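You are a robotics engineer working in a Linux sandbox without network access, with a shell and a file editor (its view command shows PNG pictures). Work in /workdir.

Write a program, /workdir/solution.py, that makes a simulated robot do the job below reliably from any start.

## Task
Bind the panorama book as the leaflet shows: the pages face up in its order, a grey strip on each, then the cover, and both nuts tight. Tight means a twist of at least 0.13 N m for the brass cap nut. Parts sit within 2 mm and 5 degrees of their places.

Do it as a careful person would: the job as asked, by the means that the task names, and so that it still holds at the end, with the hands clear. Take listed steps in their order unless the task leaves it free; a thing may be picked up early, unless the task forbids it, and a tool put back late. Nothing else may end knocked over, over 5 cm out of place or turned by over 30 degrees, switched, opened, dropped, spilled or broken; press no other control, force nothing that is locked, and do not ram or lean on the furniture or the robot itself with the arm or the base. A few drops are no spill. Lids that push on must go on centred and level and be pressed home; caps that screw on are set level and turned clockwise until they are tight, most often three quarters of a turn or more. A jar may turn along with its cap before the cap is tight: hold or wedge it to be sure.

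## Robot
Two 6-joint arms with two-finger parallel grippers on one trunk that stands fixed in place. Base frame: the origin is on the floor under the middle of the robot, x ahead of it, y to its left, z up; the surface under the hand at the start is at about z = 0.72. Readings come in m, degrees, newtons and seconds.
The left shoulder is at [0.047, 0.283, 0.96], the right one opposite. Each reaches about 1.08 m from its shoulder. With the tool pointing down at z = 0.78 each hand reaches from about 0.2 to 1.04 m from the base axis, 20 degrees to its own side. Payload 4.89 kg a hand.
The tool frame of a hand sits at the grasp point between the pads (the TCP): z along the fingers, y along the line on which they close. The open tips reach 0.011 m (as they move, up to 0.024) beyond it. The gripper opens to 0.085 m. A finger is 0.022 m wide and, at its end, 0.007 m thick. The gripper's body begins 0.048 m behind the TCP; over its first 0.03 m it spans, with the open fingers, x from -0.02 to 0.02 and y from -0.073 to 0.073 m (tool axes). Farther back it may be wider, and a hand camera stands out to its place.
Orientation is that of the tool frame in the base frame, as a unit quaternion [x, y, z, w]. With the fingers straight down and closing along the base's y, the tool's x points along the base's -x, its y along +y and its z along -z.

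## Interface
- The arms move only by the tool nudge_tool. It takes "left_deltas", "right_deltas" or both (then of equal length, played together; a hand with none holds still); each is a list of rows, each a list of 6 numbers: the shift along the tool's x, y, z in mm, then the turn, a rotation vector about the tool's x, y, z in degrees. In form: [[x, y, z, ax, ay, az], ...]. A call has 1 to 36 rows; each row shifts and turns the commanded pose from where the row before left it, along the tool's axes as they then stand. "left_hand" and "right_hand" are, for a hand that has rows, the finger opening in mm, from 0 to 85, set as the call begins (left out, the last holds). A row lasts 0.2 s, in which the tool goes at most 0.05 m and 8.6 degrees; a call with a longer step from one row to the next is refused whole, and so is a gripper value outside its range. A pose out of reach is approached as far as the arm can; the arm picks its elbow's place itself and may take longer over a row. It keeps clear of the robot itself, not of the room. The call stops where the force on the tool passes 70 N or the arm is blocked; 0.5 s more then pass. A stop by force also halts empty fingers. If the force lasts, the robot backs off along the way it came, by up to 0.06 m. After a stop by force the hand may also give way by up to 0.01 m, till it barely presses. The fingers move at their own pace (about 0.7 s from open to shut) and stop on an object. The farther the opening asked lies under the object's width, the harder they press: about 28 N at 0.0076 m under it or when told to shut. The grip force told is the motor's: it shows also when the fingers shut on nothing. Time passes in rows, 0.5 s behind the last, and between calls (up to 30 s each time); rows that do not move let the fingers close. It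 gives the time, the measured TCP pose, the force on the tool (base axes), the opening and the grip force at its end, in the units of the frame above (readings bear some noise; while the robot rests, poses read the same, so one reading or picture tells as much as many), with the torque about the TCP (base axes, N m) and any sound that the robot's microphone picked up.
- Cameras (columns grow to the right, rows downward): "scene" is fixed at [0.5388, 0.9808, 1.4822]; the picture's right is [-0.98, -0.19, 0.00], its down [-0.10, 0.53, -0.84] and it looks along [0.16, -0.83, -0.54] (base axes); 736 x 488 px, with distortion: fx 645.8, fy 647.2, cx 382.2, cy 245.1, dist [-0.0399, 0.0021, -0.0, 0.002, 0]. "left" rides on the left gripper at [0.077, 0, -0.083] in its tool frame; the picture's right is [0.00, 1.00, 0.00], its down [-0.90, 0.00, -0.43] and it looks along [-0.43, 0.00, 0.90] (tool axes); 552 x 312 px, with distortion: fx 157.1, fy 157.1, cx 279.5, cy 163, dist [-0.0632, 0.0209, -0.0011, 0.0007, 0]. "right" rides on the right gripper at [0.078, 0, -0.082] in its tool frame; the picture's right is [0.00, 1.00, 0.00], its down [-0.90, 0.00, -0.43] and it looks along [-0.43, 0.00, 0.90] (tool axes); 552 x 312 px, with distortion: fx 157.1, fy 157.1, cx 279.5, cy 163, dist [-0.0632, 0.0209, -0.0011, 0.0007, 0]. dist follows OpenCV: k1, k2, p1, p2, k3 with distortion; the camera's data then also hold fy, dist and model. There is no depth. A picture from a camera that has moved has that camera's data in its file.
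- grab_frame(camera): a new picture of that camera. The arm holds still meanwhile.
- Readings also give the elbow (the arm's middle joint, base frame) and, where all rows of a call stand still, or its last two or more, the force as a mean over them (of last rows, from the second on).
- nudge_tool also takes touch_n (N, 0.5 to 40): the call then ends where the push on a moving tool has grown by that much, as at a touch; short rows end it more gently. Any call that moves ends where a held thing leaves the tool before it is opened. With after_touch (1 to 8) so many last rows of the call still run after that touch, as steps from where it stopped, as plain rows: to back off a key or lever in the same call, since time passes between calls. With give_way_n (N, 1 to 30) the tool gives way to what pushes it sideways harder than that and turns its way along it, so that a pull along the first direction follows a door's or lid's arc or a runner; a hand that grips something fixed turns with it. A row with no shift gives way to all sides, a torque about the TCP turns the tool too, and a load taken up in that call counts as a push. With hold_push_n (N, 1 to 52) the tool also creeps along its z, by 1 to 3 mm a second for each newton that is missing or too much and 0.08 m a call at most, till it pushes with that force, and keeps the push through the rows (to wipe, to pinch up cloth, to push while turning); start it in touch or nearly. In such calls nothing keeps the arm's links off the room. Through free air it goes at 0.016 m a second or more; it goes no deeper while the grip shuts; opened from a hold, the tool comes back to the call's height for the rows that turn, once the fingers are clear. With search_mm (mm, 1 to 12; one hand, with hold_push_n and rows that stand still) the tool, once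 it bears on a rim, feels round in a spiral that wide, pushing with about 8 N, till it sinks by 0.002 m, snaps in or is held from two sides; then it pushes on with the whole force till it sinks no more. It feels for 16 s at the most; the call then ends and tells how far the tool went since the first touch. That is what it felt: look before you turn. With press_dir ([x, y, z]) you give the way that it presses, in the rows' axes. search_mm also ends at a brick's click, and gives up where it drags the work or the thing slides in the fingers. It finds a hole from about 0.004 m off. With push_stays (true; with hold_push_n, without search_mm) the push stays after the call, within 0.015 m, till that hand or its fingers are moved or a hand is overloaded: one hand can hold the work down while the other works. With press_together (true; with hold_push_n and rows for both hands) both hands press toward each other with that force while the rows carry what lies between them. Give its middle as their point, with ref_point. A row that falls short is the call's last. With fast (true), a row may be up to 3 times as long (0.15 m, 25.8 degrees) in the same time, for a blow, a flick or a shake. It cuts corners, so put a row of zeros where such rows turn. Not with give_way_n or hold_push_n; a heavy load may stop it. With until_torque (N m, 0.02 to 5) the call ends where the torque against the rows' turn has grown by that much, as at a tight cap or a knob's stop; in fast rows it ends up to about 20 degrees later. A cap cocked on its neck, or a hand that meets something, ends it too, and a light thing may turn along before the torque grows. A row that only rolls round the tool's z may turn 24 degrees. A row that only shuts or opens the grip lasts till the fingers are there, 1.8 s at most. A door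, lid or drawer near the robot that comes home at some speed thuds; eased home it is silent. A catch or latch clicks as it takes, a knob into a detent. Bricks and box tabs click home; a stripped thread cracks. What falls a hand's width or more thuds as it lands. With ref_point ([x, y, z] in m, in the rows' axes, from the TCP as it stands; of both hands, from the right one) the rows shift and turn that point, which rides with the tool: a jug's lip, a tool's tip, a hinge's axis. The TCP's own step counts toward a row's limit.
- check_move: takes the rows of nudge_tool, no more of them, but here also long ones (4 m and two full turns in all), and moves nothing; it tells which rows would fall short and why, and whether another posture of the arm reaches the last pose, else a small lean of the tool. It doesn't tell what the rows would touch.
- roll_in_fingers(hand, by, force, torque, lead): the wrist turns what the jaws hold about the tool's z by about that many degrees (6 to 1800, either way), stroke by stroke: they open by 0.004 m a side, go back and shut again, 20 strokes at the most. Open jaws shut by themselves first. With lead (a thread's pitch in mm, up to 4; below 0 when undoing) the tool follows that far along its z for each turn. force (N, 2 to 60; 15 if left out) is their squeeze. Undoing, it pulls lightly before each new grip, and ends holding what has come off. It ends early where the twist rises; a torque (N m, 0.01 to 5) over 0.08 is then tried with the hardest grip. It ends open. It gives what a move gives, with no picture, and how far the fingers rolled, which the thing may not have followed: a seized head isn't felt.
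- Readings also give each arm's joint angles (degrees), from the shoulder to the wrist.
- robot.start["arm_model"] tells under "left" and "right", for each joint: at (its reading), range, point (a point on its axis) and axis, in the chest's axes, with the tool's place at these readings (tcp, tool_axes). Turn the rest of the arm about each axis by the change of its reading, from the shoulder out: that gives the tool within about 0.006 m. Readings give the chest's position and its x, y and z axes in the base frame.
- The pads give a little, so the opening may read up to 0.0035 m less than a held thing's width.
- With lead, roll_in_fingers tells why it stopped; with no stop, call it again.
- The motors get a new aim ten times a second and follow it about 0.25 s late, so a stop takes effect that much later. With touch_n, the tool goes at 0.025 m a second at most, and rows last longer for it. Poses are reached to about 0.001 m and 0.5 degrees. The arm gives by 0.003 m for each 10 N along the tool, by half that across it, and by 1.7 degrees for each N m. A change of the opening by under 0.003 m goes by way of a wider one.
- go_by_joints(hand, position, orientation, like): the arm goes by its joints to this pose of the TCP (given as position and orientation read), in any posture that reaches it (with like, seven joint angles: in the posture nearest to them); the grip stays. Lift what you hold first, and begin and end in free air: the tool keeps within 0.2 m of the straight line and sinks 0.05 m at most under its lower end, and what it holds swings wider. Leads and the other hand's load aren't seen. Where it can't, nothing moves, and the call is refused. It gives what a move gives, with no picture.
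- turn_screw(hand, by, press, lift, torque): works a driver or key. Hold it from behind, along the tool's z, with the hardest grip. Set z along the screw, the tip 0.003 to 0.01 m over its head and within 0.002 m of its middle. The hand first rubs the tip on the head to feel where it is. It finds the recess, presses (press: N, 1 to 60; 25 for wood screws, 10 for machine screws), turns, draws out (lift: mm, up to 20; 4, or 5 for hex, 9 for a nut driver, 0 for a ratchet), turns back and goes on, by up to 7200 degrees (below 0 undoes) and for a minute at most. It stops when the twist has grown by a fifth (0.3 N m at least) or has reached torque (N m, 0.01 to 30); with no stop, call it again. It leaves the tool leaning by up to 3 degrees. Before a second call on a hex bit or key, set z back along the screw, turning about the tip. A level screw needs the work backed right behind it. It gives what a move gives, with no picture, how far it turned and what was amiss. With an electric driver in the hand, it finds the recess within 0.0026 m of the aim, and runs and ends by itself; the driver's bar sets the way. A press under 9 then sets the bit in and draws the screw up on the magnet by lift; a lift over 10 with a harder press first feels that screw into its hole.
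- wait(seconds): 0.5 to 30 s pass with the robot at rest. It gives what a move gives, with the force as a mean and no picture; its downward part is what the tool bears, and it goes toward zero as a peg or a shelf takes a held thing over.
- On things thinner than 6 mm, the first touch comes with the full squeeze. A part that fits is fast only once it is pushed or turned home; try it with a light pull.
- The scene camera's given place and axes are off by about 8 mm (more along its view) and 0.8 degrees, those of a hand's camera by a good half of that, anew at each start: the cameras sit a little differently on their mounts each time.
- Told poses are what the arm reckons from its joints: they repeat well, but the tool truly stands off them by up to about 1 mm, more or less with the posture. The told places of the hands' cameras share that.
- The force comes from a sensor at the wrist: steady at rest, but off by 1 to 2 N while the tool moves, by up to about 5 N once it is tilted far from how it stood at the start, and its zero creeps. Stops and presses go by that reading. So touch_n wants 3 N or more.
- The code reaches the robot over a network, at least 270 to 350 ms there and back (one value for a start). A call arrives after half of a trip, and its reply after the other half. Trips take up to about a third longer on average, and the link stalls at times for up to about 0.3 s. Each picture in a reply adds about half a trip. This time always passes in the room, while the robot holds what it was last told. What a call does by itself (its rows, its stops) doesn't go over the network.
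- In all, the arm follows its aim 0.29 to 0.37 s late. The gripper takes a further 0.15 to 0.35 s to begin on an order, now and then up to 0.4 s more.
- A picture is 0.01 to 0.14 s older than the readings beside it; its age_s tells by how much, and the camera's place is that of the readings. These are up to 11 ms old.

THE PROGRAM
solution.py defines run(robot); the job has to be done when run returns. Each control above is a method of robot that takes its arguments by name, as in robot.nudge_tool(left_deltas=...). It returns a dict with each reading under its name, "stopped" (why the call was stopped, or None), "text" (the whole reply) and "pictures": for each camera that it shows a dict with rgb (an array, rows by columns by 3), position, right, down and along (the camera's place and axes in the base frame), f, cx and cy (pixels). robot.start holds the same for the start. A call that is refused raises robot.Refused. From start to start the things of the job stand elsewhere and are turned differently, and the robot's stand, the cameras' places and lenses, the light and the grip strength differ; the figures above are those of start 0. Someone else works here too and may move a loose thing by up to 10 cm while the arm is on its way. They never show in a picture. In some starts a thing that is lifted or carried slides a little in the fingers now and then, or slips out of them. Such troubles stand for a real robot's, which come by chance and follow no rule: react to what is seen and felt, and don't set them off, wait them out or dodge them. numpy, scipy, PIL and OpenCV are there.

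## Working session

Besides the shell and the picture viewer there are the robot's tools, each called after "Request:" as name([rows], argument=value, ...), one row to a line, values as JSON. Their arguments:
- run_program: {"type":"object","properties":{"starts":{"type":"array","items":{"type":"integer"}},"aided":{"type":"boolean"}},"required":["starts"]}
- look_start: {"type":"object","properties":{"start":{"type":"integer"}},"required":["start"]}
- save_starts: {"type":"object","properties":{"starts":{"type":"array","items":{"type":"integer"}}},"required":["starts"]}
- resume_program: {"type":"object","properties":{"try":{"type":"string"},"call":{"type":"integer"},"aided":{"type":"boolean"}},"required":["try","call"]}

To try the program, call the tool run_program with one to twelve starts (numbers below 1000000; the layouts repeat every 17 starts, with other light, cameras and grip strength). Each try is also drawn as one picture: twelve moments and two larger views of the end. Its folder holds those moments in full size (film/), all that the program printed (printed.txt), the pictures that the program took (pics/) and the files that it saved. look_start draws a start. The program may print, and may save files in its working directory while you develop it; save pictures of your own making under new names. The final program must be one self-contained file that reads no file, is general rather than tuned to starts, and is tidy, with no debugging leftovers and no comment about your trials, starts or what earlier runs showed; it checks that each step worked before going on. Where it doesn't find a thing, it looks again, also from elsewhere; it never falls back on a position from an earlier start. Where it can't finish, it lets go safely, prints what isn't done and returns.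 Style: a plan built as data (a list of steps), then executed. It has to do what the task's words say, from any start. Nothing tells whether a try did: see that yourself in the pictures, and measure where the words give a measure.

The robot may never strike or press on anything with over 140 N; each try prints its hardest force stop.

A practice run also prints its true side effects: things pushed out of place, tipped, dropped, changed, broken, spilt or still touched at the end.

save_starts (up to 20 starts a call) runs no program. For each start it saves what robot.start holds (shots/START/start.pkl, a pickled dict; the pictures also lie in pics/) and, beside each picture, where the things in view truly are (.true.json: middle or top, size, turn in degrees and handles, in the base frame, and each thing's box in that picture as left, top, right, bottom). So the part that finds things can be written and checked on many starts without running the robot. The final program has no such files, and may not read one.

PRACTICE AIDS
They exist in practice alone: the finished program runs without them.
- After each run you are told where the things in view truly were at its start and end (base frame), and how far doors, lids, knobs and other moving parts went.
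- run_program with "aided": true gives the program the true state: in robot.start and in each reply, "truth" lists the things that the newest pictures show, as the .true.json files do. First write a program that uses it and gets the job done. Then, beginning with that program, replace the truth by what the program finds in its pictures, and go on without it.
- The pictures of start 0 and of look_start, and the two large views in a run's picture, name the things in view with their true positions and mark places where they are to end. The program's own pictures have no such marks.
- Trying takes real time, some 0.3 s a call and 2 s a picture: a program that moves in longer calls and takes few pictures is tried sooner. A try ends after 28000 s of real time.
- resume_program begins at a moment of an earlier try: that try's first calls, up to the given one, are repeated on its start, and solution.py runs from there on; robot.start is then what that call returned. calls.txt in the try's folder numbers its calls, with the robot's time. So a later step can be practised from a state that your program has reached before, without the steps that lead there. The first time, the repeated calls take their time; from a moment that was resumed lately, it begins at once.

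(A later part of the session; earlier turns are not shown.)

```bash
cd /workdir; sed -n 1,520p src/50_job.py
```

```text
# ----------------------------------------------------------------------- moving about, looking

PARK = {"left": tool_pose((500, 600, 1020), 0), "right": tool_pose((500, -600, 1020), 0)}
# Where each camera looks down from to survey the table: x, y, yaw and outward lean.
SURVEY = {"right": ((600, -430, 0, 0), (740, -430, 0, 0), (840, -430, 0, 15), (830, -170, 0, 18),
                    (730, -170, 0, 0), (600, -170, 0, 0), (720, -290, 90, 0), (760, -160, -90, 0)),
          "left": ((600, 280, 0, 0), (740, 280, 0, 0), (840, 280, 0, 15), (810, 50, 0, 22),
                   (720, 50, 0, 0), (600, 50, 0, 0), (720, 40, 90, 0), (760, 220, -90, 0))}
# Each new survey is made from elsewhere: its shift in x and y, and its height.
SURVEY_SHIFTS = ((0, 0, 975), (-20, 60, 960), (10, -50, 990))
WIDE = 85.0


def fmt(matrix):  # DEV
    return "(%.1f %.1f %.1f | %.1f %.1f %.1f)" % (*matrix[:3, 3], *np.degrees(untwist(matrix)[3:]))  # DEV


class Lookout:
    """Moves the two hands over the table and keeps the scene up to date."""

    def __init__(self, robot):
        self.robot = robot
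        self.arms = [Arm(robot, side) for side in ("right", "left")]
        self.scene, self.books, self.surveys = None, {}, 0

    def relief(self, without=None):
        """The heights of all things but one; a strip that it hides may as well stick in it as lie under it."""
        things = self.scene.everything if self.scene else []
        return Relief([replace(thing, pose=shifted(thing.pose, UP * 3)) if without and thing.under == without.kind else thing
                       for thing in things if thing is not without])

    def travel(self, arm, target, opening=None):
        """Takes the hand to the target, no higher over the things than it has to go."""
        for other in self.arms:
            if other is not arm:
                self.park(other)
        points = np.vstack([gripper_points(width) for width in (arm.opening, opening or arm.opening)]
                           + ([apply(arm.load.hold, arm.load.shape.sole)] if arm.load else []))
        relief = self.relief()
        for back, rise in itertools.product((0, 40, 120), range(0, 160, 10)):
            height = (max if arm.load else min)(arm.aim[2, 3], target[2, 3]) + rise
            first, second = (arm.drawn_in(shifted(end, (-back, 0, max(height - end[2, 3], 0)))) for end in (arm.aim, target))
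            room = relief.room([first] + arm.between(first, second, 6.0, 3.0), points, 4)
            if room.min() > 12 or (len(room) < 6 and room.min() > max(2, min(room[0], room[-1]) - 1)):
                break
        arm.move(first, second, target, opening=opening, step=30.0 if arm.load else 44.0)

    def park(self, arm):
        if distance(arm.aim, PARK[arm.side]) > 20:
            arm.move(arm.drawn_in(shifted(arm.aim, (-20, 0, max(0, 900 - arm.aim[2, 3]))), 10), PARK[arm.side])

    def viewpoints(self, arm, centre, yaw, spread=55):
        """Two poses from which the hand's camera sees a place well."""
        relief = self.relief()
        for back, lean, turned in itertools.product((0, 50, 120, 250), np.radians(range(0, 46, 5)), (0, 180)):
            outward = arm.outward(centre)
            frame = twist(np.r_[centre - back * outward, lean * np.cross(outward, UP)]) @ turn("z", yaw + turned)
            tools = [frame @ pose((52, y, 78)) @ FINGERS_DOWN for y in (-spread, spread)]
            rooms = relief.room(tools, gripper_points(WIDE), 4)
            tools = [shifted(tool, UP * max(0, 14 - room)) for tool, room in zip(tools, rooms)]
            if rooms.min() > -60 and all(arm.reaches(tool, 6) for tool in tools):
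                return sorted(tools, key=lambda tool: distance(tool, arm.aim))
        raise Trouble("there is no place to look from")

    def look_from(self, arm, tools):
        views = []
        for tool in tools:
            self.travel(arm, tool, WIDE)
            views.append(arm.look())
        return views

    def inspect(self, arm, thing, yaw=None):
        yaw = yaw_and_lean(arm.aim)[0] if yaw is None else yaw
        views = self.look_from(arm, self.viewpoints(arm, thing.centre, yaw))
        found = self.scene.review(thing, views)
        if found and found.tumble == 90:
            ends = self.viewpoints(arm, found.centre, heading(found.pose) + 90, 115)
            found = self.scene.review(found, views + self.look_from(arm, ends))
        print("inspect", arm.side[0], thing.kind, thing.centre.round(), "->", [(t.centre.round(1).tolist(), round(slope(t.pose)) + t.tumble, round(t.score, 2)) for t in [found] if t])  # DEV

    def sweep(self, arm):
        tools = []
        for x, y, yaw, lean in SURVEY[arm.side]:
            place = np.array([x, y, 0.0]) + SURVEY_SHIFTS[self.surveys % len(SURVEY_SHIFTS)]
            tool = tool_pose((0, 0, 0), yaw, np.radians(lean) * np.cross(arm.outward(place), UP)[:2])
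            tools.append(arm.drawn_in(shifted(tool, place - (tool @ arm.camera.told)[:3, 3]), 8))
        return self.look_from(arm, tools)

    def survey(self):
        """Looks over the whole table; the first time, it also calibrates the cameras and finds the book."""
        sweeps = [self.sweep(arm) for arm in self.arms]
        views = sum(sweeps, [])
        self.surveys += 1
        if not self.scene:
            for arm, own in zip(self.arms, sweeps):
                arm.camera.calibrate(own)
            scene = Scene(views)
            if "book" not in scene.fixed:
                raise Trouble("the book is not to be seen")
            self.scene = scene
        self.scene.update(views)
        print("survey", [(t.kind[:3], *t.centre[:2].round().astype(int).tolist(), round(t.score, 1)) for t in self.scene.things])  # DEV
        if not self.books:
            self.measure_book()

    def measure_book(self):
        """Measures the book with each arm that can work on it, from where it will do that."""
        for arm in self.arms[::-1]:
            book = self.scene.fixed["book"]
            tools = [book.pose @ turn("z", flip) @ pose((0, y, POST + 26)) @ FINGERS_DOWN for flip in (0, 180) for y in (-35, 35)]
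            tools = [arm.drawn_in(tool, 6) for tool in tools]
            if max(np.linalg.norm((tool - book.pose)[:2, 3]) for tool in tools) < 80:
                views = self.look_from(arm, tools)
                if self.scene.stack:
                    book = Thing("book", self.posts_in(views, book.pose), book.score)
                else:
                    book = measure(book, views, 0.5)
                self.scene.fixed["book"], self.books[arm.side] = book, book.pose
                self.scene.search_wedged(views)
                print("book", arm.side, fmt(book.pose), "%.2f" % book.score, fmt(inverse(book.pose) @ self.posts_in(views, book.pose)))  # DEV
        if not self.books:
            raise Trouble("the book is out of reach")

    def posts_in(self, views, book):
        """The book's pose, going by what is left to be seen of its posts."""
        shape = copy.copy(SHAPES["book"])
        shape.set_edges(posts(self.scene.level))
        return fit_edges(shape, book, views, shape.play * SLIDING)


# ---------------------------------------------------------------------------- handling the parts

SQUEEZE = 5.5
# How far a held part may lie from where it is thought to be: if all went well, and if it slid.
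HELD_PLAY = np.r_[2.0, 0.3, 0.7, np.radians((1.0, 0.5, 0.3))]
SLID_PLAY = np.r_[5.0, 0.4, 3.0, np.radians((3.0, 6.0, 0.4))]
# What detours cost, on the scale of the grasps.
RELAY, DRAG, ASIDE, RETRY = 6.0, 11.0, 14.0, 4.0
# The push that keeps the book in its jig (N), and how far an arm gives sideways (mm for each N).
HOLD_DOWN, GIVE = 35.0, 0.45


@dataclass
class Load:
    """A held part: its pose in the tool frame as last seen, and as it was when it last moved there."""
    kind: str
    width: float
    hold: np.ndarray
    anchor: np.ndarray

    @property
    def shape(self):
        return SHAPES[self.kind]

    @property
    def askew(self):
        return self.hold[2, 2] > -0.68


@dataclass
class Move:
    """The next thing to do to a loose part: to take it by a grasp, with the other hand as a brace or not, or to slide it along."""
    cost: float
    arm: Arm
    thing: Thing
    tool: np.ndarray
    grasp: Grasp = None
    brace: np.ndarray = None
    shift: np.ndarray = None
    rubs: bool = False


class Handler(Lookout):
    """Gets parts into a hand, by way of moving them or others first if it has to."""

    def __init__(self, robot):
        super().__init__(robot)
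        self.failures = []

    def fetch(self, kind, takers, usable):
        """Ends with a part of this kind in one of the takers' hands, held in a usable way."""
        surveyed = False
        for _ in range(14):
            move = self.next_move(kind, usable)
            if not surveyed and (not move or (move.cost > DRAG and self.missing(kind))):
                self.search(kind)
                surveyed = True
            elif not move:
                break
            elif not move.thing.seen_by(move.arm.camera):
                self.inspect(move.arm, move.thing, yaw_and_lean(move.tool)[0])
            elif not move.grasp:
                self.drag(move)
            elif move.brace is not None:
                self.unwedge(move)
            else:
                self.pick(move.arm, move.grasp)
                if move.thing.kind == kind and usable(move.arm, move.arm.load, self.relief()):
                    self.failures.clear()
                    return move.arm
                self.put_down(move.arm, takers if move.thing.kind == kind else self.arms)
        raise Trouble(f"found no {kind} part that can be taken")

    def missing(self, kind):
        """Whether fewer parts of a kind are known than there must be."""
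        known = sum(thing.kind == kind for thing in self.scene.things + self.scene.stack)
        return known < {"strip": len(PAGE_ORDER), "nut": 2}.get(kind, 1)

    def search(self, kind):
        """Looks all over the table again and, if a part is still missing, on the book."""
        self.forget_closeups()
        self.survey()
        if self.missing(kind):
            thing = Thing(kind, shifted(self.scene.fixed["book"].pose, UP * self.scene.level))
            self.scene.things.append(thing)
            self.inspect(self.nearest_arm(thing), thing, 90 * self.surveys)

    def nearest_arm(self, thing):
        return max(self.arms, key=lambda arm: arm.posture(tool_pose(thing.centre, 0))[0])

    def next_move(self, kind, usable):
        """The cheapest move toward taking such a part; what is clearly seen to lie on the book goes first."""
        things = self.scene.on_book()
        moves = [move for thing in things for move in self.moves(thing, usable if thing.kind == kind else None)]
        if not moves and all(thing.score < 0.5 for thing in things):
            moves = [move for thing in self.scene.of_kind(kind) for move in self.moves(thing, usable)]
        print("  moves", [(m.thing.kind[:3], int(m.thing.centre[1]), m.arm.side[0], "g" if m.grasp else "d", round(m.cost, 1)) for m in sorted(moves, key=lambda m: m.cost)[:4]])  # DEV
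        return min(moves, key=lambda move: move.cost, default=None)

    def moves(self, thing, usable, depth=0):
        """What can be done to take a thing, or to clear the way to it."""
        if self.scene.holder(thing):
            return self.braced_moves(thing)
        others = self.scene.lying_on(thing) if depth < 2 else []
        moves = [] if others else self.own_moves(thing, usable)
        if not others and not depth and all(move.cost > ASIDE for move in moves):
            others = [other for other in self.scene.of_kind(*RISE)
                      if other is not thing and Relief([other]).room(levelled(thing.pose, TABLE), thing.shape.sole, 12) < -1]
            if not thing.closeups:
                moves.append(Move(ASIDE, self.nearest_arm(thing), thing, tool_pose(thing.centre, heading(thing.pose))))
        return moves + [replace(move, cost=move.cost + ASIDE) for other in others for move in self.moves(other, None, depth + 1)]

    def retries(self, tool, radius=12):
        return RETRY * sum(distance(tool, failed) < radius for failed in self.failures)

    def ranked(self, options):
        """The grasps with their costs, the cheapest first. Failures count most against the very spot."""
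        costs = [grasp.cost + self.retries(grasp.tool) + self.retries(grasp.tool, 100) / 2 for grasp in options]
        return sorted(zip(costs, options), key=lambda pair: pair[0])

    def braced_moves(self, strip):
        """For each arm, the best grasp of a wedged strip that leaves room for the other hand on the book."""
        relief, moves = self.relief(strip), []
        options, shift = self.ranked(grasps(strip, relief)), strip.pose[:3, :3] @ way_out(strip, self.scene.holder(strip))
        for arm in self.arms:
            braces, wrist = self.braces(self.helper(arm)), (0, 0, -arm.hand_length, 1)
            for cost, grasp in options if len(braces) else ():
                fitting = braces[((grasp.tool - braces) @ wrist)[:, 1] * np.sign(arm.base[1]) > 150]
                way = [shifted(grasp.tool, shift * share) for share in np.linspace(0, 1, 8)]
                if len(fitting) and relief.room(way, gripper_points(grasp.width), 0).min() > -2:
                    fitting = fitting[np.minimum(clearances(fitting, way[0]), clearances(fitting, way[-1])) > 25]
                    if len(fitting) and arm.reaches(way[0], 20) and arm.reaches(way[-1], 20):
                        moves.append(Move(cost - strip.seen_by(arm.camera), arm, strip, grasp.tool, grasp, fitting[0], shift))
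                        break
        return moves

    def own_moves(self, thing, usable):
        relief, whole = self.relief(thing), self.relief()
        options, moves = self.ranked(grasps(thing, relief) + pinches(thing, relief)), []
        for arm in self.arms:
            bias = (8 * max(0.0, 0.65 - thing.score) - 0.002 * arm.posture(tool_pose(thing.centre, 0))[0]
                    - 1.0 * thing.seen_by(arm.camera)
                    - 1.0 * any(lies_on(thing, other) for other in self.scene.of_kind(*RISE) if other is not thing))
            best = None
            for cost, grasp in options:
                if best and cost + bias >= best.cost:
                    break
                if arm.reaches(grasp.tool, 6):
                    direct = not usable or usable(arm, Load(thing.kind, grasp.width, grasp.hold, grasp.hold), whole)
                    if direct or not best:
                        best = Move(cost + bias + RELAY * (not direct), arm, thing, grasp.tool, grasp)
            if not best or best.cost > DRAG:
                moves += [replace(move, cost=move.cost + bias) for move in self.drags(arm, thing, relief)]
            moves += [best] if best else []
        return moves

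    def slides(self, thing, relief):
        """The shifts, the shortest first, that take a part to where the fingers get round it. Walls may guide it a little."""
        shape = thing.shape
        flat = levelled(thing.pose, apply(thing.pose, shape.corners)[:, 2].min())
        keel = shape.sole * (1, 1 - 3 / shape.corners[:, 1].max(), 1)
        angles = sorted([*range(-180, 180, 15), -177, -3, 3, 177], key=lambda angle: abs(abs(angle) - 90))
        for length, angle in itertools.product(range(20, 156, 15), angles):
            shift = length * (flat @ turn("z", angle))[:3, 0]
            end = shifted(flat, shift)
            way = poses(np.linspace(5 * unit(shift), shift, length // 5)) @ thing.pose
            spots = [spot for spot in end @ poses(lattice((0, -40, 40, -55, 55), [0], [0])) if relief.room(spot, finger_zone(thing.kind), 2) > -2.5]
            takes = (spot @ pose((0, 0, 25)) @ turn("y", pitch) @ FINGERS_DOWN for spot in spots for pitch in (0, -14, 14))
            if (relief.room(way, keel, 0).min() > -2.5 and self.scene.inside_table(apply(end, shape.sole)[None]).mean() > 15
                    and any(arm.posture(take)[0] > 15 for take in takes for arm in self.arms)):
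                yield shift

    def drags(self, arm, thing, relief):
        """The cheapest way, if there is one, to slide a part to a better place."""
        best, itself = Move(np.inf, arm, thing, None), Relief([thing])
        for shift in self.slides(thing, relief) if thing.kind != "nut" else ():
            basis = DRAG + np.linalg.norm(shift) / 50
            if basis >= best.cost:
                break
            for costs, tools, stroke, rubs in pushes(thing, shift, arm.outward(thing.centre)):
                costs = costs + basis + self.retries(tools[0]) + self.retries(tools[0], 60) / 2
                keep = (costs < best.cost) & (rubs or itself.room(tools, SHUT_FINGERS, 2) > -1)
                ways = poses(np.linspace(0 * stroke, stroke, 16)) @ tools[keep, None]
                clear = [relief.room(ways, SHUT_FINGERS, margin).min(1) > (0.5 if rubs else -1) for margin in (0, 2)]
                for cost, way in sorted(zip((costs[keep] + 3 * ~clear[1])[clear[0]], ways[clear[0]]), key=lambda option: option[0]):
                    if cost < best.cost and arm.reaches(way[0], 6) and arm.reaches(way[-1], 6):
                        best = Move(cost, arm, thing, way[0], shift=stroke, rubs=rubs)
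        return [best] if best.cost < np.inf else []

    def drag(self, move):
        """Sets the shut fingers on a part or behind it, and slides it along."""
        arm, thing = move.arm, move.thing
        print("drag", thing.kind, arm.side, move.rubs, fmt(thing.pose), move.shift.round(), fmt(inverse(thing.pose) @ move.tool @ FINGERS_DOWN))  # DEV
        self.failures.append(move.tool)
        self.travel(arm, arm.drawn_in(shifted(move.tool, UP * 25)), 0)
        self.home_in(arm, shifted(move.tool, UP * 12), 0.7)
        touched = arm.feel(shifted(arm.aim, -UP * (20 if move.rubs else 13.5)), slow=14)
        print("  touch", touched, fmt(inverse(move.tool) @ arm.measured()))  # DEV
        start = arm.aim
        if touched and (move.rubs or start[2, 3] > move.tool[2, 3] + 2.5):
            arm.bear_down(6, shifted(start, move.shift))
        elif not move.rubs:
            arm.feel(shifted(start, move.shift), slow=0, force=12)
        print("  dragged", fmt(inverse(move.tool) @ arm.measured()), arm.force.round(1), arm.reading["stopped"])  # DEV
        thing.pose = shifted(thing.pose, 0.7 * (arm.aim - start)[:3, 3] * (1, 1, 0))
        arm.lift(25)
        self.forget_closeups()
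        self.inspect(arm, thing)

    def forget_closeups(self):
        for thing in self.scene.things:
            thing.closeups = ()

    def home_in(self, arm, target, tolerance=0.45):
        """Brings the tool, or the holes of the part that it holds, right over their places."""
        for slack in (0.0, 0.0, 0.1, 0.2, 0.35, 0.5, np.inf):
            view = arm.look()
            hold, points = np.eye(4), [(0, 0, tip_reach(arm.opening))]
            if arm.load:
                self.see_load(arm, view)
                hold, points = arm.load.hold, hole_places(arm.load.kind)
            errors = apply(view.tool @ hold, points) - apply(target, points)
            print("    home", errors.round(1).tolist())  # DEV
            if max(np.linalg.norm(errors[:, :2], axis=1).max(), np.abs(errors[:, 2]).max() - 0.8) < tolerance + slack:
                return
            correction = untwist(inverse(view.tool) @ target @ inverse(hold))
            arm.move(arm.aim @ twist(correction * np.r_[np.where(np.abs(correction[:3]) < 2, 0.7, 1), 0.8, 0.8, 0.8]))

    def pick(self, arm, grasp):
        self.close_on(arm, grasp, self.approach(arm, grasp))
        self.lift_off(arm, grasp.thing)

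    def approach(self, arm, grasp):
        """Brings the open fingers over a part, with a last look on the way. Returns the pose to close them in."""
        thing = grasp.thing
        print("pick", thing.kind, arm.side, fmt(thing.pose), "%.2f" % thing.score, "cost %.1f w %.0f/%.0f" % (grasp.cost, grasp.width, grasp.opening), grasp.lands, fmt(inverse(grasp.hold) @ FINGERS_DOWN))  # DEV
        self.forget_closeups()
        self.travel(arm, arm.drawn_in(grasp.tool @ pose((0, 0, -25))), grasp.opening)
        views = self.scene.masked([arm.look()], thing)
        steep = slope(thing.pose @ TUMBLES[thing.tumble]) > 40
        place = thing.pose if steep else fit_edges(thing.shape, thing.pose, views, thing.shape.play * SLIDING)
        shown, score = rate(Thing(thing.kind, place), views)
        print("  last look", fmt(inverse(thing.pose) @ place), "%.2f %.2f" % (shown, score))  # DEV
        if distance(place, thing.pose) > (6 if thing.under else 3) or (shown > 0.4 and score < 0.5 * min(thing.score, 1) and slope(place) < 40):
            raise Trouble(f"the {thing.kind} part has moved")
        tool = place @ inverse(thing.pose) @ grasp.tool
        self.failures.append(tool)
        if grasp.opening - grasp.width < 5 or grasp.width < 10:
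            self.home_in(arm, tool @ pose((0, 0, -18)), 0.5)
        else:
            arm.move(tool @ pose((0, 0, -18)))
        return tool

    def close_on(self, arm, grasp, tool):
        """Lowers the open fingers and closes them; where their tips meet something, they keep in touch with it."""
        def short():
            return tip_reach(grasp.width) - tip_reach(arm.opening) - (inverse(tool) @ arm.measured())[2, 3]

        growth = tip_reach(grasp.width) - tip_reach(grasp.opening)
        goal = arm.aim @ pose((0, 0, 18))
        if arm.feel(goal @ pose((0, 0, (growth + 4) * grasp.lands)), slow=11):
            print("  touch", fmt(inverse(tool) @ arm.measured()), "growth %.1f" % growth)  # DEV
            arm.press()
            print("  press", fmt(inverse(tool) @ arm.measured()), arm.force.round(1), "short %.1f" % short())  # DEV
            if grasp.width > 10 and (short() > 1 or grasp.opening - grasp.width < 7):
                # The back of a finger may rest on something: half closed, the fingers can go deeper.
                arm.press(min(grasp.width + 2, grasp.opening - 3.1))
                arm.press()
                print("  press", fmt(inverse(tool) @ arm.measured()), arm.force.round(1), "short %.1f" % short())  # DEV
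            if short() > grasp.slack:
                raise Trouble("the fingers came down on something")
            if self.scene.inside_table(apply(tool, [lattice([0], (-grasp.opening / 2, grasp.opening / 2), [24])])).min() < 2:
                # A finger that hangs beyond the table must not catch on its edge.
                arm.lift(1.2)
                arm.grip(grasp.width - SQUEEZE)
            else:
                arm.press(grasp.width - SQUEEZE)
        else:
            arm.move(goal @ pose((0, 0, 1.5 * grasp.lands)))
            print("  no touch", fmt(inverse(tool) @ arm.measured()), "growth %.1f" % growth)  # DEV
            arm.grip(grasp.width - SQUEEZE)
        hold = shifted(grasp.hold, (inverse(arm.measured()) @ tool)[:3, 3] * (1, 0, 1))
        print("  grip %.1f" % arm.opening, arm.grip_force, fmt(inverse(tool) @ arm.measured()), arm.force.round(1))  # DEV
        arm.load = Load(grasp.thing.kind, grasp.width, hold, hold)
        if not arm.holds:
            arm.load = None
            arm.grip(grasp.opening)
            raise Trouble(f"the fingers missed the {grasp.thing.kind} part")

    def lift_off(self, arm, thing):
        self.scene.things.remove(thing)
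        arm.lift(25, step=6.0)
        view, load = arm.look(), arm.load
        if load.kind == "strip" and not load.askew:
            # The long edges do not tell where along its length a strip is held.
            holds = {x: load.anchor @ pose((x, 0, 0)) for x in range(-60, 61, 3)}
            best = max(holds, key=lambda x: rate(Thing("strip", view.tool @ holds[x]), [view])[1] + 0.12 * (x == 0))
            print("    along", best)  # DEV
            load.anchor = holds[best]
        self.see_load(arm, view)
        self.failures.pop()

    def helper(self, arm):
        return self.arms[arm is self.arms[0]]

    def braces(self, arm):
        """The poses in which this arm's shut fingers can hold the book down, the most central and upright first."""
        book, side, relief = self.scene.fixed["book"].pose, np.sign(arm.base[1]), self.relief()
        top = max(page.pose[2, 3] for page in self.scene.stack if page.kind in PAGE_ORDER) + PAGE
        tools = []
        for aside, lean, forward, yaw in lattice((0, 15, 30, 45), (10, 20, 30, 38), (0, 15), (-90, 90, 0, 180)):
            point = np.r_[apply(book, (aside * side * np.sign(book[1, 0]), -4, 0))[:2], top + 11 * np.sin(np.radians(lean))]
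            tools.append(tool_pose(point, yaw, np.radians((-side * lean, -forward))) @ pose((0, 0, -tip_reach(0))))
        rooms = relief.room([shifted(tool, UP * 5) for tool in tools], SHUT_FINGERS, 3)
        return np.array([tool for tool, room in zip(tools, rooms) if room > 0 and arm.reaches(shifted(tool, UP * 30), 6) and arm.reaches(tool, 6)])

    def unwedge(self, move):
        """Draws a strip out of the bound page that it sticks in, or part of the way, while the other hand holds the book down."""
        arm, helper, strip, free = move.arm, self.helper(move.arm), move.thing, False
        tool = self.approach(arm, move.grasp)
        unloaded = arm.force, arm.torque
        self.close_on(arm, move.grasp, tool)
        try:
            arm.grip(0)
            self.hold_book(helper, move.brace)
            free = self.draw(arm, unit(move.shift), *unloaded)
        finally:
            strip.pose = arm.measured() @ arm.load.hold
            if not free:
                arm.load = None
                arm.follow(arm.path(arm.measured(), step=3.0), lag=30)
                arm.grip(move.grasp.opening)
            self.leave_book(helper, move.brace)
        if free:
            self.lift_off(arm, strip)
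            self.put_down(arm, self.arms)
            self.measure_book()
        else:
            arm.lift(25)
            self.inspect(arm, strip)

    def beside(self, arm, brace, height):
        """The pose by way of which the helping hand comes and goes on its own side."""
        return arm.drawn_in(shifted(brace, (0, 150 * np.sign(arm.base[1]), height)))

    def hold_book(self, arm, brace):
        print("  brace", fmt(brace), fmt(inverse(self.scene.fixed["book"].pose) @ brace @ pose((0, 0, 24))), clearances([brace], self.helper(arm).aim).round())  # DEV
        arm.move(self.beside(arm, brace, 85), shifted(brace, UP * 25), opening=0)
        if not arm.feel(shifted(brace, -UP * 8), slow=16):
            raise Trouble("the helping hand did not meet the book")
        arm.bear_down(HOLD_DOWN, *[arm.aim] * 4, push_stays=True)

    def leave_book(self, arm, brace):
        """Eases the push off, lets the book settle, and only then goes up and away."""
        if distance(arm.aim, brace) < 40:
            eased = arm.drawn_in(shifted(arm.aim, UP * 23))
            arm.follow(arm.path(eased, step=2.0) + [eased] * 15, lag=50)
            arm.aim = arm.measured()
            arm.follow(arm.path(arm.drawn_in(shifted(brace, UP * 30)), self.beside(arm, brace, 85), step=10.0), lag=50)
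            arm.aim = arm.measured()
        self.park(arm)

    def draw(self, arm, way, force_zero, torque_zero):
        """Keeps up as hard a pull, along the held strip and across it, as the grip can bear. Tells whether it came free."""
        axes = levelled(arm.aim, 0)[:3, :2].T
        ways = np.where(axes @ way < 0, -1, 1)[:, None] * axes
        wanted = np.minimum(ways @ way * (60, 45), (min(0.68 * arm.grip_force, 24), 35))
        bearable, turned, trail = 0.013 * arm.grip_force, 0.0, [arm.measured()]
        print("  draw", way, wanted.round(1), force_zero, torque_zero)  # DEV
        while len(trail) < 15 or (len(trail) < 90 and distance(trail[-1], trail[-15]) > 1.5):
            pull, torque = ways @ (force_zero - arm.force), arm.torque - torque_zero
            if len(trail) > 3 and np.linalg.norm(pull) < 4.5:
                print("    probe", pull.round(1))  # DEV
                if not arm.feel(shifted(arm.aim, 12 * way + 8 * UP), slow=15, force=5):
                    return arm.holds
                arm.follow(arm.path(trail[-1], step=2.0), lag=30)
            lack = np.minimum(wanted - pull, (10, 25 * (bearable - abs(torque))))
            yielding = np.clip(turned + 8 * torque, -12, 12) - turned
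            turned += yielding
            target = pose(arm.aim[:3, 3] + GIVE * lack @ ways, turn("z", yielding)[:3, :3] @ arm.aim[:3, :3])
            ways = apply(turn("z", yielding), ways)
            stop = arm.follow(arm.path(target, step=2.0) + [target] * 30, lag=30)
            trail.append(arm.measured())
            if len(trail) < 14 or len(trail) % 5 == 0: print("   ", len(trail), (ways @ (force_zero - arm.force)).round(1), "%.2f %.1f" % (arm.torque - torque_zero, turned), (trail[-1] - trail[0])[:3, 3].round(1), "%.1f" % arm.opening, arm.reading[self.helper(arm).side + "_wrist_force"], stop)  # DEV
            if stop or not arm.holds or distance(trail[-1], trail[0]) > 120 or clearances(trail[-1:], self.helper(arm).aim)[0] < 8:
                break
        return False
```

```bash
cd /workdir; awk '$2>1150' runs/038_start108/calls.txt | awk '{printf "%s:%s:%s ", $1,int($2),substr($4,1,2)}'; echo; ls runs/038_start108/pics | grep png | awk -F_ '$1>600' | tr '\n' ' '; cat runs/038_start108/pics/$(ls runs/038_start108/pics | grep json | tail -1)
```

```text
526:1153:nu 527:1153:gr 528:1155:nu 529:1155:gr 530:1157:nu 531:1157:gr 532:1161:nu 533:1161:gr 534:1164:nu 535:1166:nu 536:1168:nu 537:1175:nu 538:1175:gr 539:1178:nu 540:1178:gr 541:1187:nu 542:1189:nu 543:1189:gr 544:1191:nu 545:1192:gr 546:1199:nu 547:1202:nu 548:1203:gr 549:1205:nu 550:1206:gr 551:1208:nu 552:1208:gr 553:1212:nu 554:1212:gr 555:1214:nu 556:1215:gr 557:1217:nu 558:1218:gr 559:1222:nu 560:1222:gr 561:1229:nu 562:1229:gr 563:1233:nu 564:1236:nu 565:1237:gr 566:1239:nu 567:1240:gr 568:1242:nu 569:1242:gr 570:1245:nu 571:1246:gr 572:1248:nu 573:1248:gr 574:1251:nu 575:1251:gr 576:1255:nu 577:1256:gr 578:1262:nu 579:1263:gr 580:1272:nu 581:1277:nu 582:1277:gr 583:1280:nu 584:1280:gr 585:1286:nu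 586:1287:gr 587:1288:nu 588:1289:gr 589:1290:nu 590:1291:gr 591:1295:nu 592:1303:nu 593:1305:nu 594:1307:nu 595:1308:gr 596:1310:nu 597:1310:gr 598:1315:nu 599:1316:gr 600:1318:nu 601:1319:gr 602:1323:nu 603:1329:nu 604:1329:gr 605:1332:nu 606:1332:gr 607:1334:nu 608:1335:gr 609:1338:nu 610:1338:gr 611:1341:nu 612:1341:gr 613:1343:nu 614:1344:gr 615:1348:nu 616:1349:gr 617:1355:nu 618:1356:gr 619:1360:nu 620:1363:nu 621:1364:gr 622:1366:nu 623:1367:gr 624:1369:nu 625:1370:gr 626:1373:nu 627:1373:gr 628:1375:nu 629:1376:gr 630:1378:nu 631:1379:gr 632:1383:nu 633:1383:gr 634:1390:nu 635:1391:gr 636:1401:nu 637:1406:nu 638:1407:gr 639:1409:nu 640:1409:gr 641:1414:nu 642:1418:nu 643:1419:gr 644:1421:nu 645:1422:gr 646:1424:nu 647:1424:gr 648:1427:nu 649:1428:gr 650:1430:nu 651:1431:gr 652:1433:nu 653:1433:gr 654:1438:nu 655:1438:gr 656:1445:nu 657:1445:gr 658:1449:nu 659:1453:nu 660:1453:gr 661:1456:nu 662:1456:gr 663:1458:nu 664:1459:gr 665:1462:nu 666:1462:gr 667:1464:nu 668:1465:gr 669:1467:nu 670:1468:gr 671:1472:nu 672:1472:gr 673:1479:nu 674:1479:gr 675:1490:nu 676:1495:nu 677:1496:gr 678:1498:nu 679:1498:gr 680:1503:nu 681:1508:nu 682:1509:gr 683:1511:nu 684:1512:gr 685:1514:nu 686:1515:gr 687:1518:nu 688:1518:gr 689:1521:nu 690:1521:gr 691:1523:nu 692:1524:gr 693:1528:nu 694:1529:gr 695:1535:nu 696:1536:gr 697:1540:nu 698:1543:nu 699:1543:gr 700:1546:nu 701:1546:gr 702:1549:nu 703:1549:gr 704:1552:nu 705:1553:gr 706:1555:nu 707:1555:gr 708:1558:nu 709:1558:gr 710:1562:nu 711:1563:gr 712:1569:nu 713:1570:gr 714:1578:nu 715:1583:nu 716:1583:gr 717:1586:nu 718:1586:gr 719:1590:nu 720:1595:nu 721:1595:gr 722:1598:nu 723:1598:gr 724:1601:nu 725:1601:gr 726:1604:nu 727:1604:gr 728:1607:nu 729:1607:gr 730:1610:nu 731:1610:gr 732:1614:nu 733:1615:gr 734:1622:nu 735:1622:gr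 736:1626:nu 737:1630:nu 738:1630:gr 739:1633:nu 740:1633:gr 741:1635:nu 742:1636:gr 743:1639:nu 744:1639:gr 745:1642:nu 746:1642:gr 747:1644:nu 748:1645:gr 749:1649:nu 750:1649:gr 751:1656:nu 752:1656:gr 753:1667:nu 754:1672:nu 755:1672:gr 756:1675:nu 757:1675:gr 758:1680:nu 759:1685:nu 760:1686:gr 761:1688:nu 762:1689:gr 763:1691:nu 764:1691:gr 765:1695:nu 766:1695:gr 767:1697:nu 768:1698:gr 769:1700:nu 770:1701:gr 771:1705:nu 772:1705:gr 773:1712:nu 774:1712:gr 775:1716:nu 776:1720:nu 777:1720:gr 778:1723:nu 779:1723:gr 780:1726:nu 781:1726:gr 782:1729:nu 783:1729:gr 784:1732:nu 785:1732:gr 786:1735:nu 787:1735:gr 788:1739:nu 789:1739:gr 790:1746:nu 791:1747:gr 792:1757:nu 793:1762:nu 794:1763:gr 795:1765:nu 796:1765:gr 797:1770:nu 798:1775:nu 799:1776:gr 800:1778:nu 801:1779:gr 802:1781:nu 803:1781:gr 804:1785:nu 805:1785:gr 806:1787:nu 807:1788:gr 808:1790:nu 809:1790:gr 810:1795:nu 811:1795:gr 812:1802:nu 813:1802:gr 814:1806:nu 815:1810:nu 816:1810:gr 817:1813:nu 818:1813:gr 819:1815:nu 820:1816:gr 821:1819:nu 822:1819:gr 823:1822:nu 824:1822:gr 825:1824:nu 826:1825:gr 827:1829:nu 828:1829:gr 829:1836:nu 830:1836:gr 831:1845:nu 832:1850:nu 833:1850:gr 834:1853:nu 835:1853:gr 836:1858:nu 837:1863:nu 838:1863:gr 839:1866:nu 840:1866:gr 841:1869:nu 842:1869:gr 843:1872:nu 844:1872:gr 845:1875:nu 846:1875:gr 847:1878:nu 848:1878:gr 849:1882:nu 850:1883:gr 851:1890:nu 852:1890:gr 853:1894:nu 854:1898:nu 855:1898:gr 856:1901:nu 857:1901:gr 858:1903:nu 859:1904:gr 860:1907:nu 861:1907:gr 862:1909:nu 863:1910:gr 864:1912:nu 865:1913:gr 866:1917:nu 867:1917:gr 868:1924:nu 869:1924:gr 870:1935:nu 871:1940:nu 872:1941:gr 873:1943:nu 874:1943:gr 875:1947:nu 876:1952:nu 877:1953:gr 878:1955:nu 879:1956:gr 880:1958:nu 881:1958:gr 882:1962:nu 883:1962:gr 884:1964:nu 885:1965:gr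 886:1967:nu 887:1968:gr 888:1972:nu 889:1972:gr 890:1979:nu 891:1979:gr 892:1983:nu 893:1987:nu 894:1987:gr 895:1990:nu 896:1990:gr 897:1992:nu 898:1993:gr 899:1996:nu 900:1996:gr 901:1998:nu 902:1999:gr 903:2001:nu 904:2002:gr 905:2006:nu 906:2006:gr 907:2013:nu 908:2013:gr 909:2024:nu 910:2029:nu 911:2029:gr 912:2032:nu 913:2032:gr 914:2037:nu 915:2041:nu 916:2042:gr 917:2044:nu 918:2045:gr 919:2047:nu 920:2047:gr 921:2051:nu 922:2051:gr 923:2053:nu 924:2054:gr 925:2056:nu 926:2057:gr 927:2061:nu 928:2061:gr 929:2068:nu 930:2068:gr 931:2072:nu 932:2076:nu 933:2076:gr 934:2079:nu 935:2079:gr 936:2081:nu 937:2082:gr 938:2085:nu 939:2085:gr 940:2087:nu 941:2088:gr 942:2090:nu 943:2091:gr 944:2095:nu 945:2095:gr 946:2102:nu 947:2102:gr 948:2111:nu 949:2116:nu 950:2116:gr 951:2118:nu 952:2119:gr 953:2124:nu 954:2128:nu 
1000_left.png 1002_left.png 1004_left.png 1006_left.png 1008_left.png 1010_left.png 1013_right.png 1015_right.png 601_right.png 603_right.png 605_right.png 607_right.png 609_right.png 611_right.png 613_right.png 615_right.png 618_left.png 620_left.png 622_left.png 624_left.png 626_left.png 628_left.png 631_left.png 633_left.png 636_right.png 638_right.png 640_right.png 642_right.png 644_right.png 649_right.png 651_right.png 653_right.png 655_right.png 659_right.png 661_right.png 663_right.png 665_right.png 667_right.png 669_right.png 671_right.png 673_right.png 676_left.png 678_left.png 680_left.png 682_left.png 684_left.png 686_left.png 688_left.png 690_left.png 694_right.png 696_right.png 699_right.png 701_right.png 703_right.png 705_right.png 707_right.png 709_right.png 711_right.png 713_right.png 716_left.png 718_left.png 720_left.png 722_left.png 724_left.png 726_left.png 728_left.png 731_left.png 734_right.png 736_right.png 739_right.png 741_right.png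 743_right.png 745_right.png 747_right.png 749_right.png 751_right.png 753_right.png 756_left.png 758_left.png 760_left.png 762_left.png 764_left.png 767_left.png 769_left.png 771_left.png 774_right.png 776_right.png 779_right.png 781_right.png 783_right.png 785_right.png 787_right.png 789_right.png 791_right.png 793_right.png 796_left.png 798_left.png 800_left.png 802_left.png 805_left.png 807_left.png 809_left.png 811_left.png 814_right.png 816_right.png 819_right.png 821_right.png 823_right.png 825_right.png 827_right.png 829_right.png 831_right.png 833_right.png 836_left.png 838_left.png 840_left.png 843_left.png 845_left.png 847_left.png 849_left.png 851_left.png 854_right.png 856_right.png 859_right.png 861_right.png 863_right.png 865_right.png 867_right.png 869_right.png 871_right.png 873_right.png 876_left.png 878_left.png 880_left.png 882_left.png 885_left.png 887_left.png 889_left.png 891_left.png 894_right.png 896_right.png 899_right.png 901_right.png 903_right.png 905_right.png 907_right.png 909_right.png 911_right.png 913_right.png 916_left.png 918_left.png 920_left.png 922_left.png 924_left.png 926_left.png 928_left.png 931_left.png 934_right.png 936_right.png 939_right.png 941_right.png 943_right.png 945_right.png 947_right.png 949_right.png 951_right.png 953_right.png 956_left.png 958_left.png 960_left.png 962_left.png 964_left.png 966_left.png 968_left.png 970_left.png 974_right.png 976_right.png 979_right.png 981_right.png 983_right.png 985_right.png 987_right.png 989_right.png 991_right.png 993_right.png 996_left.png 998_left.png {"position": [0.7199, 0.3404, 0.9594], "right": [0.0022, 1.0, 0.0029], "down": [0.9025, -0.0032, 0.4306], "along": [0.4306, 0.0017, -0.9025], "f": 157.1, "cx": 279.5, "cy": 163.0, "fy": 157.1, "dist": [-0.0632, 0.0209, -0.0011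, 0.0007, 0], "model": "radial", "age_s": 0.123}
```

```bash
cd /workdir; sed -n '520,$p' src/50_job.py
```

```text
    def see_load(self, arm, view):
        """Measures how the part lies in the fingers."""
        load = arm.load
        if not arm.holds:
            raise Trouble(f"the {load.kind} part is not in the fingers")
        if load.askew:
            return
        start = view.tool @ load.anchor
        play = load.shape.play > 0
        place = fit_edges(load.shape, start, [view], HELD_PLAY * play, (2.5, 2))
        slid = settle(Thing(load.kind, start), [view], SLID_PLAY * play).pose
        slid = fit_edges(load.shape, slid, [view], SLID_PLAY * play)
        met = [edges_met(load.shape, p, view) for p in (place, slid)]  # DEV
        print("    held", fmt(inverse(start) @ place), fmt(inverse(start) @ slid), "met %.0f %.0f" % tuple(met), "%.2f" % rate(Thing(load.kind, place), [view])[1])  # DEV
        leap = np.linalg.norm(apply(slid, load.shape.corners) - apply(place, load.shape.corners), axis=1).max()
        if load.kind == "nut":
            place = slid
        elif edges_met(load.shape, slid, view) > edges_met(load.shape, place, view) + 3 + 0.7 * leap:
            place, load.anchor = slid, inverse(view.tool) @ slid
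        load.hold = inverse(view.tool) @ place

    def free_places(self, kind, near):
        """Level poses in which a part can lie by itself, each with a cost, the cheapest first."""
        options = [(3.0, pose((x, y, TABLE)) @ turn("z", yaw))
                   for x, y, yaw in lattice(range(620, 921, 15), range(-390, 391, 15), range(0, 360, 30))]
        for rest, flip in itertools.product(self.scene.of_kind(*RESTS), (0, 180)):
            options += [(2.0, rest.pose @ pose((x, y, BOARD)) @ turn("z", flip + 90)) for x, y in lattice(range(-30, 31, 10), range(-40, 41, 20))]
            if kind != "nut":
                options += [(0.0, rest.pose @ pose((0, y, RAIL)) @ turn("z", flip)) for y in range(-85, 86, 10)]
        costs, places = (np.array(column) for column in zip(*options))
        relief, shape = self.relief(), SHAPES[kind]
        inside = self.scene.inside_table(np.array([apply(place, shape.corners) for place in places])).min(1)
        free = (relief.room(places, shape.sole, 4) > -0.5) & (inside > 8) & (np.abs(places[:, 1, 3]) < 400)
        costs, places = costs[free], places[free]
        costs += np.linalg.norm(places[:, :3, 3] - near, axis=1) / 100 + 8 * (relief.room(places, finger_zone(kind), 5) < -0.5)
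        return sorted(zip(costs, places), key=lambda pair: pair[0])

    def put_down(self, arm, takers):
        """Lays the held part where it is easy to take again for one of these arms. If it hangs steeply, its lower edge is set down first."""
        load, relief = arm.load, self.relief()
        hold = load.hold @ turn("z", 90 * (load.kind == "nut"))
        roll = np.degrees(np.arctan2(-hold[2, 1], -hold[2, 2]))
        edge = pose((0, -np.sign(roll) * load.shape.corners[:, 1].max(), 0))
        points = np.vstack([apply(load.hold, load.shape.corners), gripper_points(load.width + 10, load.width)])
        best = np.inf, None, None
        for cost, place in self.free_places(load.kind, arm.aim[:3, 3]):
            if cost >= best[0]:
                break
            cost += 12 * all(taker.posture(tool_pose(place[:3, 3] + UP * 25, 0))[0] < (140 if abs(roll) > 80 else 25) for taker in takers)
            for lean in {"strip": (25,), "nut": (40, 33)}.get(load.kind, (40, 25)):
                tool = place @ edge @ turn("x", roll - np.clip(roll, -lean, lean)) @ inverse(edge) @ inverse(hold)
                raised = max(0.0, -relief.room(tool, points, 2))
                total = cost + (raised / 5) ** 2 + (40 - lean) / 10
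                if total < best[0] and arm.reaches(shifted(tool, UP * (raised + 20)), 6) and arm.reaches(tool @ pose((0, 0, -25)), 6):
                    best = total, place, shifted(tool, UP * raised)
        _, place, tool = best
        if place is None:
            raise Trouble(f"there is no room to lay the {load.kind} part down")
        print("put down", load.kind, fmt(place), "roll %.0f cost %.1f" % (roll, best[0]), fmt(inverse(place) @ tool @ load.hold))  # DEV
        self.travel(arm, shifted(tool, UP * 15))
        self.see_load(arm, arm.look())
        if arm.feel(shifted(arm.aim, -UP * (14.5 + 4 * load.askew)), slow=10):
            arm.lift(1.5)
        self.let_go(arm, place)

    def let_go(self, arm, place):
        """Opens the fingers and takes them off a part that is to come to lie in this pose."""
        load, arm.load = arm.load, None
        thing = Thing(load.kind, place, 0.7)
        self.scene.things.append(thing)
        arm.grip(load.width + 9)
        if load.askew:
            arm.move(arm.aim @ pose((0, 0, -25)), step=5.0)
        arm.lift(30)
        return thing

    def recover(self):
        """Frees the hands after a mishap, and looks for a part that has fallen."""
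        for arm in self.arms:
            if arm.aim[2, 3] < TABLE + 130:
                arm.follow(arm.path(arm.drawn_in(shifted(arm.aim, UP * 30)), step=6.0))
            if arm.holds:
                self.put_down(arm, self.arms)
            elif arm.load:
                thing = Thing(arm.load.kind, levelled(arm.aim @ arm.load.hold, TABLE))
                thing.pose = shifted(thing.pose, -UP * self.relief().room(thing.pose, thing.shape.sole, 0))
                arm.load = None
                self.scene.things.append(thing)
                self.inspect(arm, thing)


# ----------------------------------------------------------------------------------- binding

HOVER = POST + 3
NUT_WIDTH = 2 * NUT_RADIUS
STROKE = 320.0
SEATED_TORQUE, HOME_TORQUE, PROOF_TORQUE = 0.08, 0.22, 0.15


def hole_places(kind):
    if kind == "nut":
        return np.zeros((1, 3))
    return lattice((-HOLE_X, HOLE_X), [0 if kind == "strip" else HOLE_Y], [0])


def seats(book, kind, height):
    """The poses in which a flat part fits on the posts, with its underside this far over the back cover."""
    if kind == "strip":
        return [book @ pose((0, HOLE_Y, height)) @ turn("z", flip) for flip in (0, 180)]
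    return [book @ pose((0, 0, height))]


class Binder(Handler):
    """The steps of the plan."""

    def __init__(self, robot):
        super().__init__(robot)
        self.nuts = {}

    def way_in(self, arm, load, relief):
        """For a part held like this: its pose over the posts, and how far it can be lowered from there."""
        ways = []
        for seat in seats(self.books[arm.side], load.kind, HOVER) if arm.side in self.books else ():
            tool = seat @ inverse(load.hold)
            if tool[2, 2] < -0.6 and abs(tool[2, 1]) < 0.2 and arm.reaches(tool, 6):
                drop = min(relief.room(tool, gripper_points(load.width + 9, load.width), 2), HOVER - self.scene.level) - 0.7
                if drop > max(8, HOVER - self.scene.level - 12) and arm.reaches(shifted(tool, -UP * drop), 6):
                    ways.append((-arm.posture(tool)[0], len(ways), seat, drop))
        return min(ways)[2:] if ways else None

    def thread(self, part):
        if any(self.bind(thing) for thing in self.scene.of_kind(part) if thing.score > 0.6):
            return
        arm = self.fetch(part, [arm for arm in self.arms if arm.side in self.books], self.way_in)
        seat = self.lower_on_posts(arm)
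        thing = self.let_go(arm, seat)
        yaw = yaw_and_lean(arm.aim)[0]
        views = self.look_from(arm, self.viewpoints(arm, thing.centre, yaw))
        bound = self.check_seat(thing, seat, views)
        if not bound or part in PAGE_ORDER:
            across = self.look_from(arm, self.viewpoints(arm, thing.centre, yaw + 90))
            if not bound and not self.check_seat(thing, seat, across):
                self.scene.review(thing, across)
                raise Trouble(f"the {part} part does not lie on the posts")
            views += across
        self.scene.search_wedged(views)

    def check_seat(self, thing, seat, views):
        seen = measure(Thing(thing.kind, seat), views, 0)
        thing.pose, thing.score, thing.closeups = seen.pose, seen.score, tuple(views)
        return thing.score > 0.45 and self.bind(thing)

    def lower_on_posts(self, arm):
        for _ in range(4):
            way = self.way_in(arm, arm.load, self.relief())
            if not way:
                break
            hover, drop = way
            self.travel(arm, arm.drawn_in(shifted(hover, UP * 6) @ inverse(arm.load.hold)))
            self.home_in(arm, hover)
            arm.feel(shifted(arm.aim, -UP * 8), slow=9)
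            view = arm.look()
            self.see_load(arm, view)
            holes = hole_places(arm.load.kind)
            sunk = apply(view.tool @ arm.load.hold, holes) - apply(hover, holes)
            print("  down", sunk.round(1).tolist(), arm.force.round(1))  # DEV
            if sunk[:, 2].max() < -5.5 and np.abs(sunk[:, :2]).max() < 2.5:
                arm.feel(shifted(arm.aim, -UP * max(1.0, drop + sunk[:, 2].mean())), slow=10)
                print("  seated", "%.1f" % drop, fmt(inverse(hover) @ arm.measured() @ arm.load.hold), arm.force.round(1))  # DEV
                return shifted(hover, UP * (self.scene.level - HOVER))
            arm.lift(6 - sunk[:, 2].min(), step=3.0)
        self.put_down(arm, self.arms)
        self.measure_book()
        raise Trouble("the holes did not take the posts")

    def bind(self, thing):
        """Counts a part as bound if close views show it lying in its place on the posts."""
        holes = hole_places(thing.kind)
        for arm in self.arms:
            if arm.side in self.books and thing.seen_by(arm.camera):
                for seat in seats(self.books[arm.side], thing.kind, self.scene.level):
                    errors = np.abs(apply(thing.pose, holes) - apply(seat, holes)).max(0)
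                    if errors[0] < 20: print("  seat", errors.round(1), "%.2f" % thing.score)  # DEV
                    if np.all(errors < (3.5, 3.5, 6)):
                        self.scene.things.remove(thing)
                        self.scene.stack.append(Thing(thing.kind, seat))
                        return True
        return False

    def over_post(self, arm, post, height):
        """The tool upright over a post, with its tips this far over the back cover and the wrist wound back."""
        tool = tool_pose(apply(self.books[arm.side], hole_places("cover")[post] + UP * (height + tip_reach(NUT_WIDTH))), 0)
        return tool @ turn("z", arm.posture(tool)[1] - STROKE / 2)

    def turners(self, post):
        """The arms that have reach and room to turn a nut on a post, the best first."""
        arms, relief = [], self.relief()
        for arm in (arm for arm in self.arms if arm.side in self.books):
            tools = [self.over_post(arm, post, HOVER + 3) @ turn("z", angle) for angle in range(0, 360, 10)]
            if arm.reaches(self.over_post(arm, post, self.scene.level), 4) and relief.room(tools, gripper_points(NUT_WIDTH + 9), 2).min() > 0:
                arms.append((-arm.posture(tools[0])[0], len(arms), arm))
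        if not arms:
            raise Trouble("the post is out of reach")
        return [arm for *_, arm in sorted(arms)]

    def screw(self, post):
        if post not in self.nuts:
            self.start_nut(post)
        for _ in range(9):
            arm = self.take_nut(post, NUT_WIDTH - SQUEEZE)
            if arm.roll(STROKE, 23, hold_push_n=3, until_torque=SEATED_TORQUE):
                break
            print("  stroke", (arm.measured() - self.over_post(arm, post, self.scene.level))[:3, 3].round(1), arm.force.round(1), arm.torque)  # DEV
        self.leave_nut(arm)

    def start_nut(self, post):
        """Sets a nut level on a post and gives it its first turn under a light push."""
        turners = self.turners(post)
        arm = self.fetch("nut", turners, lambda arm, load, relief: arm in turners and not load.askew and slope(load.hold) < 1.5)
        seat = (pose(apply(self.books[arm.side], hole_places("cover")[post] + UP * self.scene.level))
                @ turn("z", heading(self.over_post(arm, post, 0) @ arm.load.hold)))
        hover = shifted(seat, UP * (HOVER - self.scene.level))
        self.travel(arm, arm.drawn_in(shifted(hover, UP * 6) @ inverse(arm.load.hold)))
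        self.home_in(arm, hover)
        if distance(arm.load.hold, arm.load.anchor) > 2.2:
            raise Trouble("the nut has slid in the fingers")
        if not arm.feel(shifted(arm.aim, -UP * 9), slow=10):
            raise Trouble("the nut did not meet the post")
        print("  nut touch", (arm.measured() @ arm.load.hold - hover)[:3, 3].round(1), arm.force.round(1))  # DEV
        axis = pose((arm.aim @ arm.load.hold)[:3, 3])
        binds = arm.follow([axis @ turn("z", -angle) @ inverse(axis) @ arm.aim for angle in np.linspace(0, 300, 37)],
                           hold_push_n=4, until_torque=0.1)
        arm.aim = arm.measured()
        print("  nut start", binds, (arm.measured() @ arm.load.hold - hover)[:3, 3].round(1), arm.force.round(1))  # DEV
        if binds:
            arm.roll(arm.posture(arm.aim)[1] - STROKE / 2 - 6, 8)
            raise Trouble("the nut binds on the post")
        arm.load = None
        self.nuts[post] = Thing("nut", seat)
        self.scene.stack.append(self.nuts[post])

    def take_nut(self, post, opening):
        """Takes a new grip on the nut on a post, with the wrist wound back. Returns the arm."""
        arm = min(self.turners(post), key=lambda arm: distance(arm.aim, self.nuts[post].pose) > 100)
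        tool = self.over_post(arm, post, self.scene.level + 5)
        if distance(arm.aim, tool) > 12:
            self.travel(arm, arm.drawn_in(shifted(tool, UP * 22)), NUT_WIDTH + 9)
            self.home_in(arm, shifted(tool, UP * 18), 1.0)
            if arm.feel(shifted(arm.aim, -UP * 18), slow=12):
                raise Trouble("the fingers came down on the nut")
        else:
            arm.grip(NUT_WIDTH + 9)
            arm.roll(arm.posture(arm.aim)[1] - STROKE / 2, 23)
            arm.aim = arm.measured()
            arm.move(tool)
        arm.grip(opening)
        if abs(arm.opening - NUT_WIDTH) > 2:
            nut = self.nuts.pop(post)
            self.scene.stack.remove(nut)
            arm.load = Load("nut", NUT_WIDTH, inverse(tool) @ nut.pose, np.eye(4))
            self.inspect(arm, self.let_go(arm, nut.pose))
            raise Trouble("the nut has come off the post")
        return arm

    def tighten(self, post):
        """Turns a nut home with the hardest grip, then checks with a new grip that it bears enough twist."""
        for _ in range(2):
            stop = self.take_nut(post, 0).roll(70, 4, until_torque=HOME_TORQUE)
            print("  home", stop)  # DEV
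            if stop:
                break
        arm = self.take_nut(post, 0)
        stop = arm.roll(60, 2.5, until_torque=PROOF_TORQUE)
        print("  proof %.0f" % arm.posture(arm.measured())[1], arm.grip_force, arm.torque, stop)  # DEV
        self.leave_nut(arm)
        if "torque" not in (stop or ""):
            raise Trouble("the nut does not get tight")

    def leave_nut(self, arm):
        arm.grip(NUT_WIDTH + 9)
        arm.lift(25)

    def withdraw(self):
        for arm in self.arms:
            self.park(arm)


ATTEMPTS = 10


def attempt(job, step):
    """Tries a step till it works. Returns the last trouble, a fit that broke down included, if it never does."""
    action, last = getattr(job, step["do"]), None
    for _ in range(ATTEMPTS):
        try:
            if last:
                job.recover()
            return action(**{name: value for name, value in step.items() if name != "do"})
        except (Trouble, job.robot.Refused, ValueError, cv2.error) as trouble:
            print("TROUBLE", trouble)  # DEV
            last = trouble
    return last


def execute(job, steps):
    for index, step in enumerate(steps):
        checkpoint(job, step)  # DEV
        trouble = attempt(job, step)
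        if trouble:
            attempt(job, {"do": "recover"})
            attempt(job, {"do": "withdraw"})
            print(f"Stopped: {trouble}. Not done:", "; ".join(" ".join(map(str, left.values())) for left in steps[index:]))
            return
    print("The book is bound.")


def run(robot):
    execute(Binder(robot), PLAN)
```

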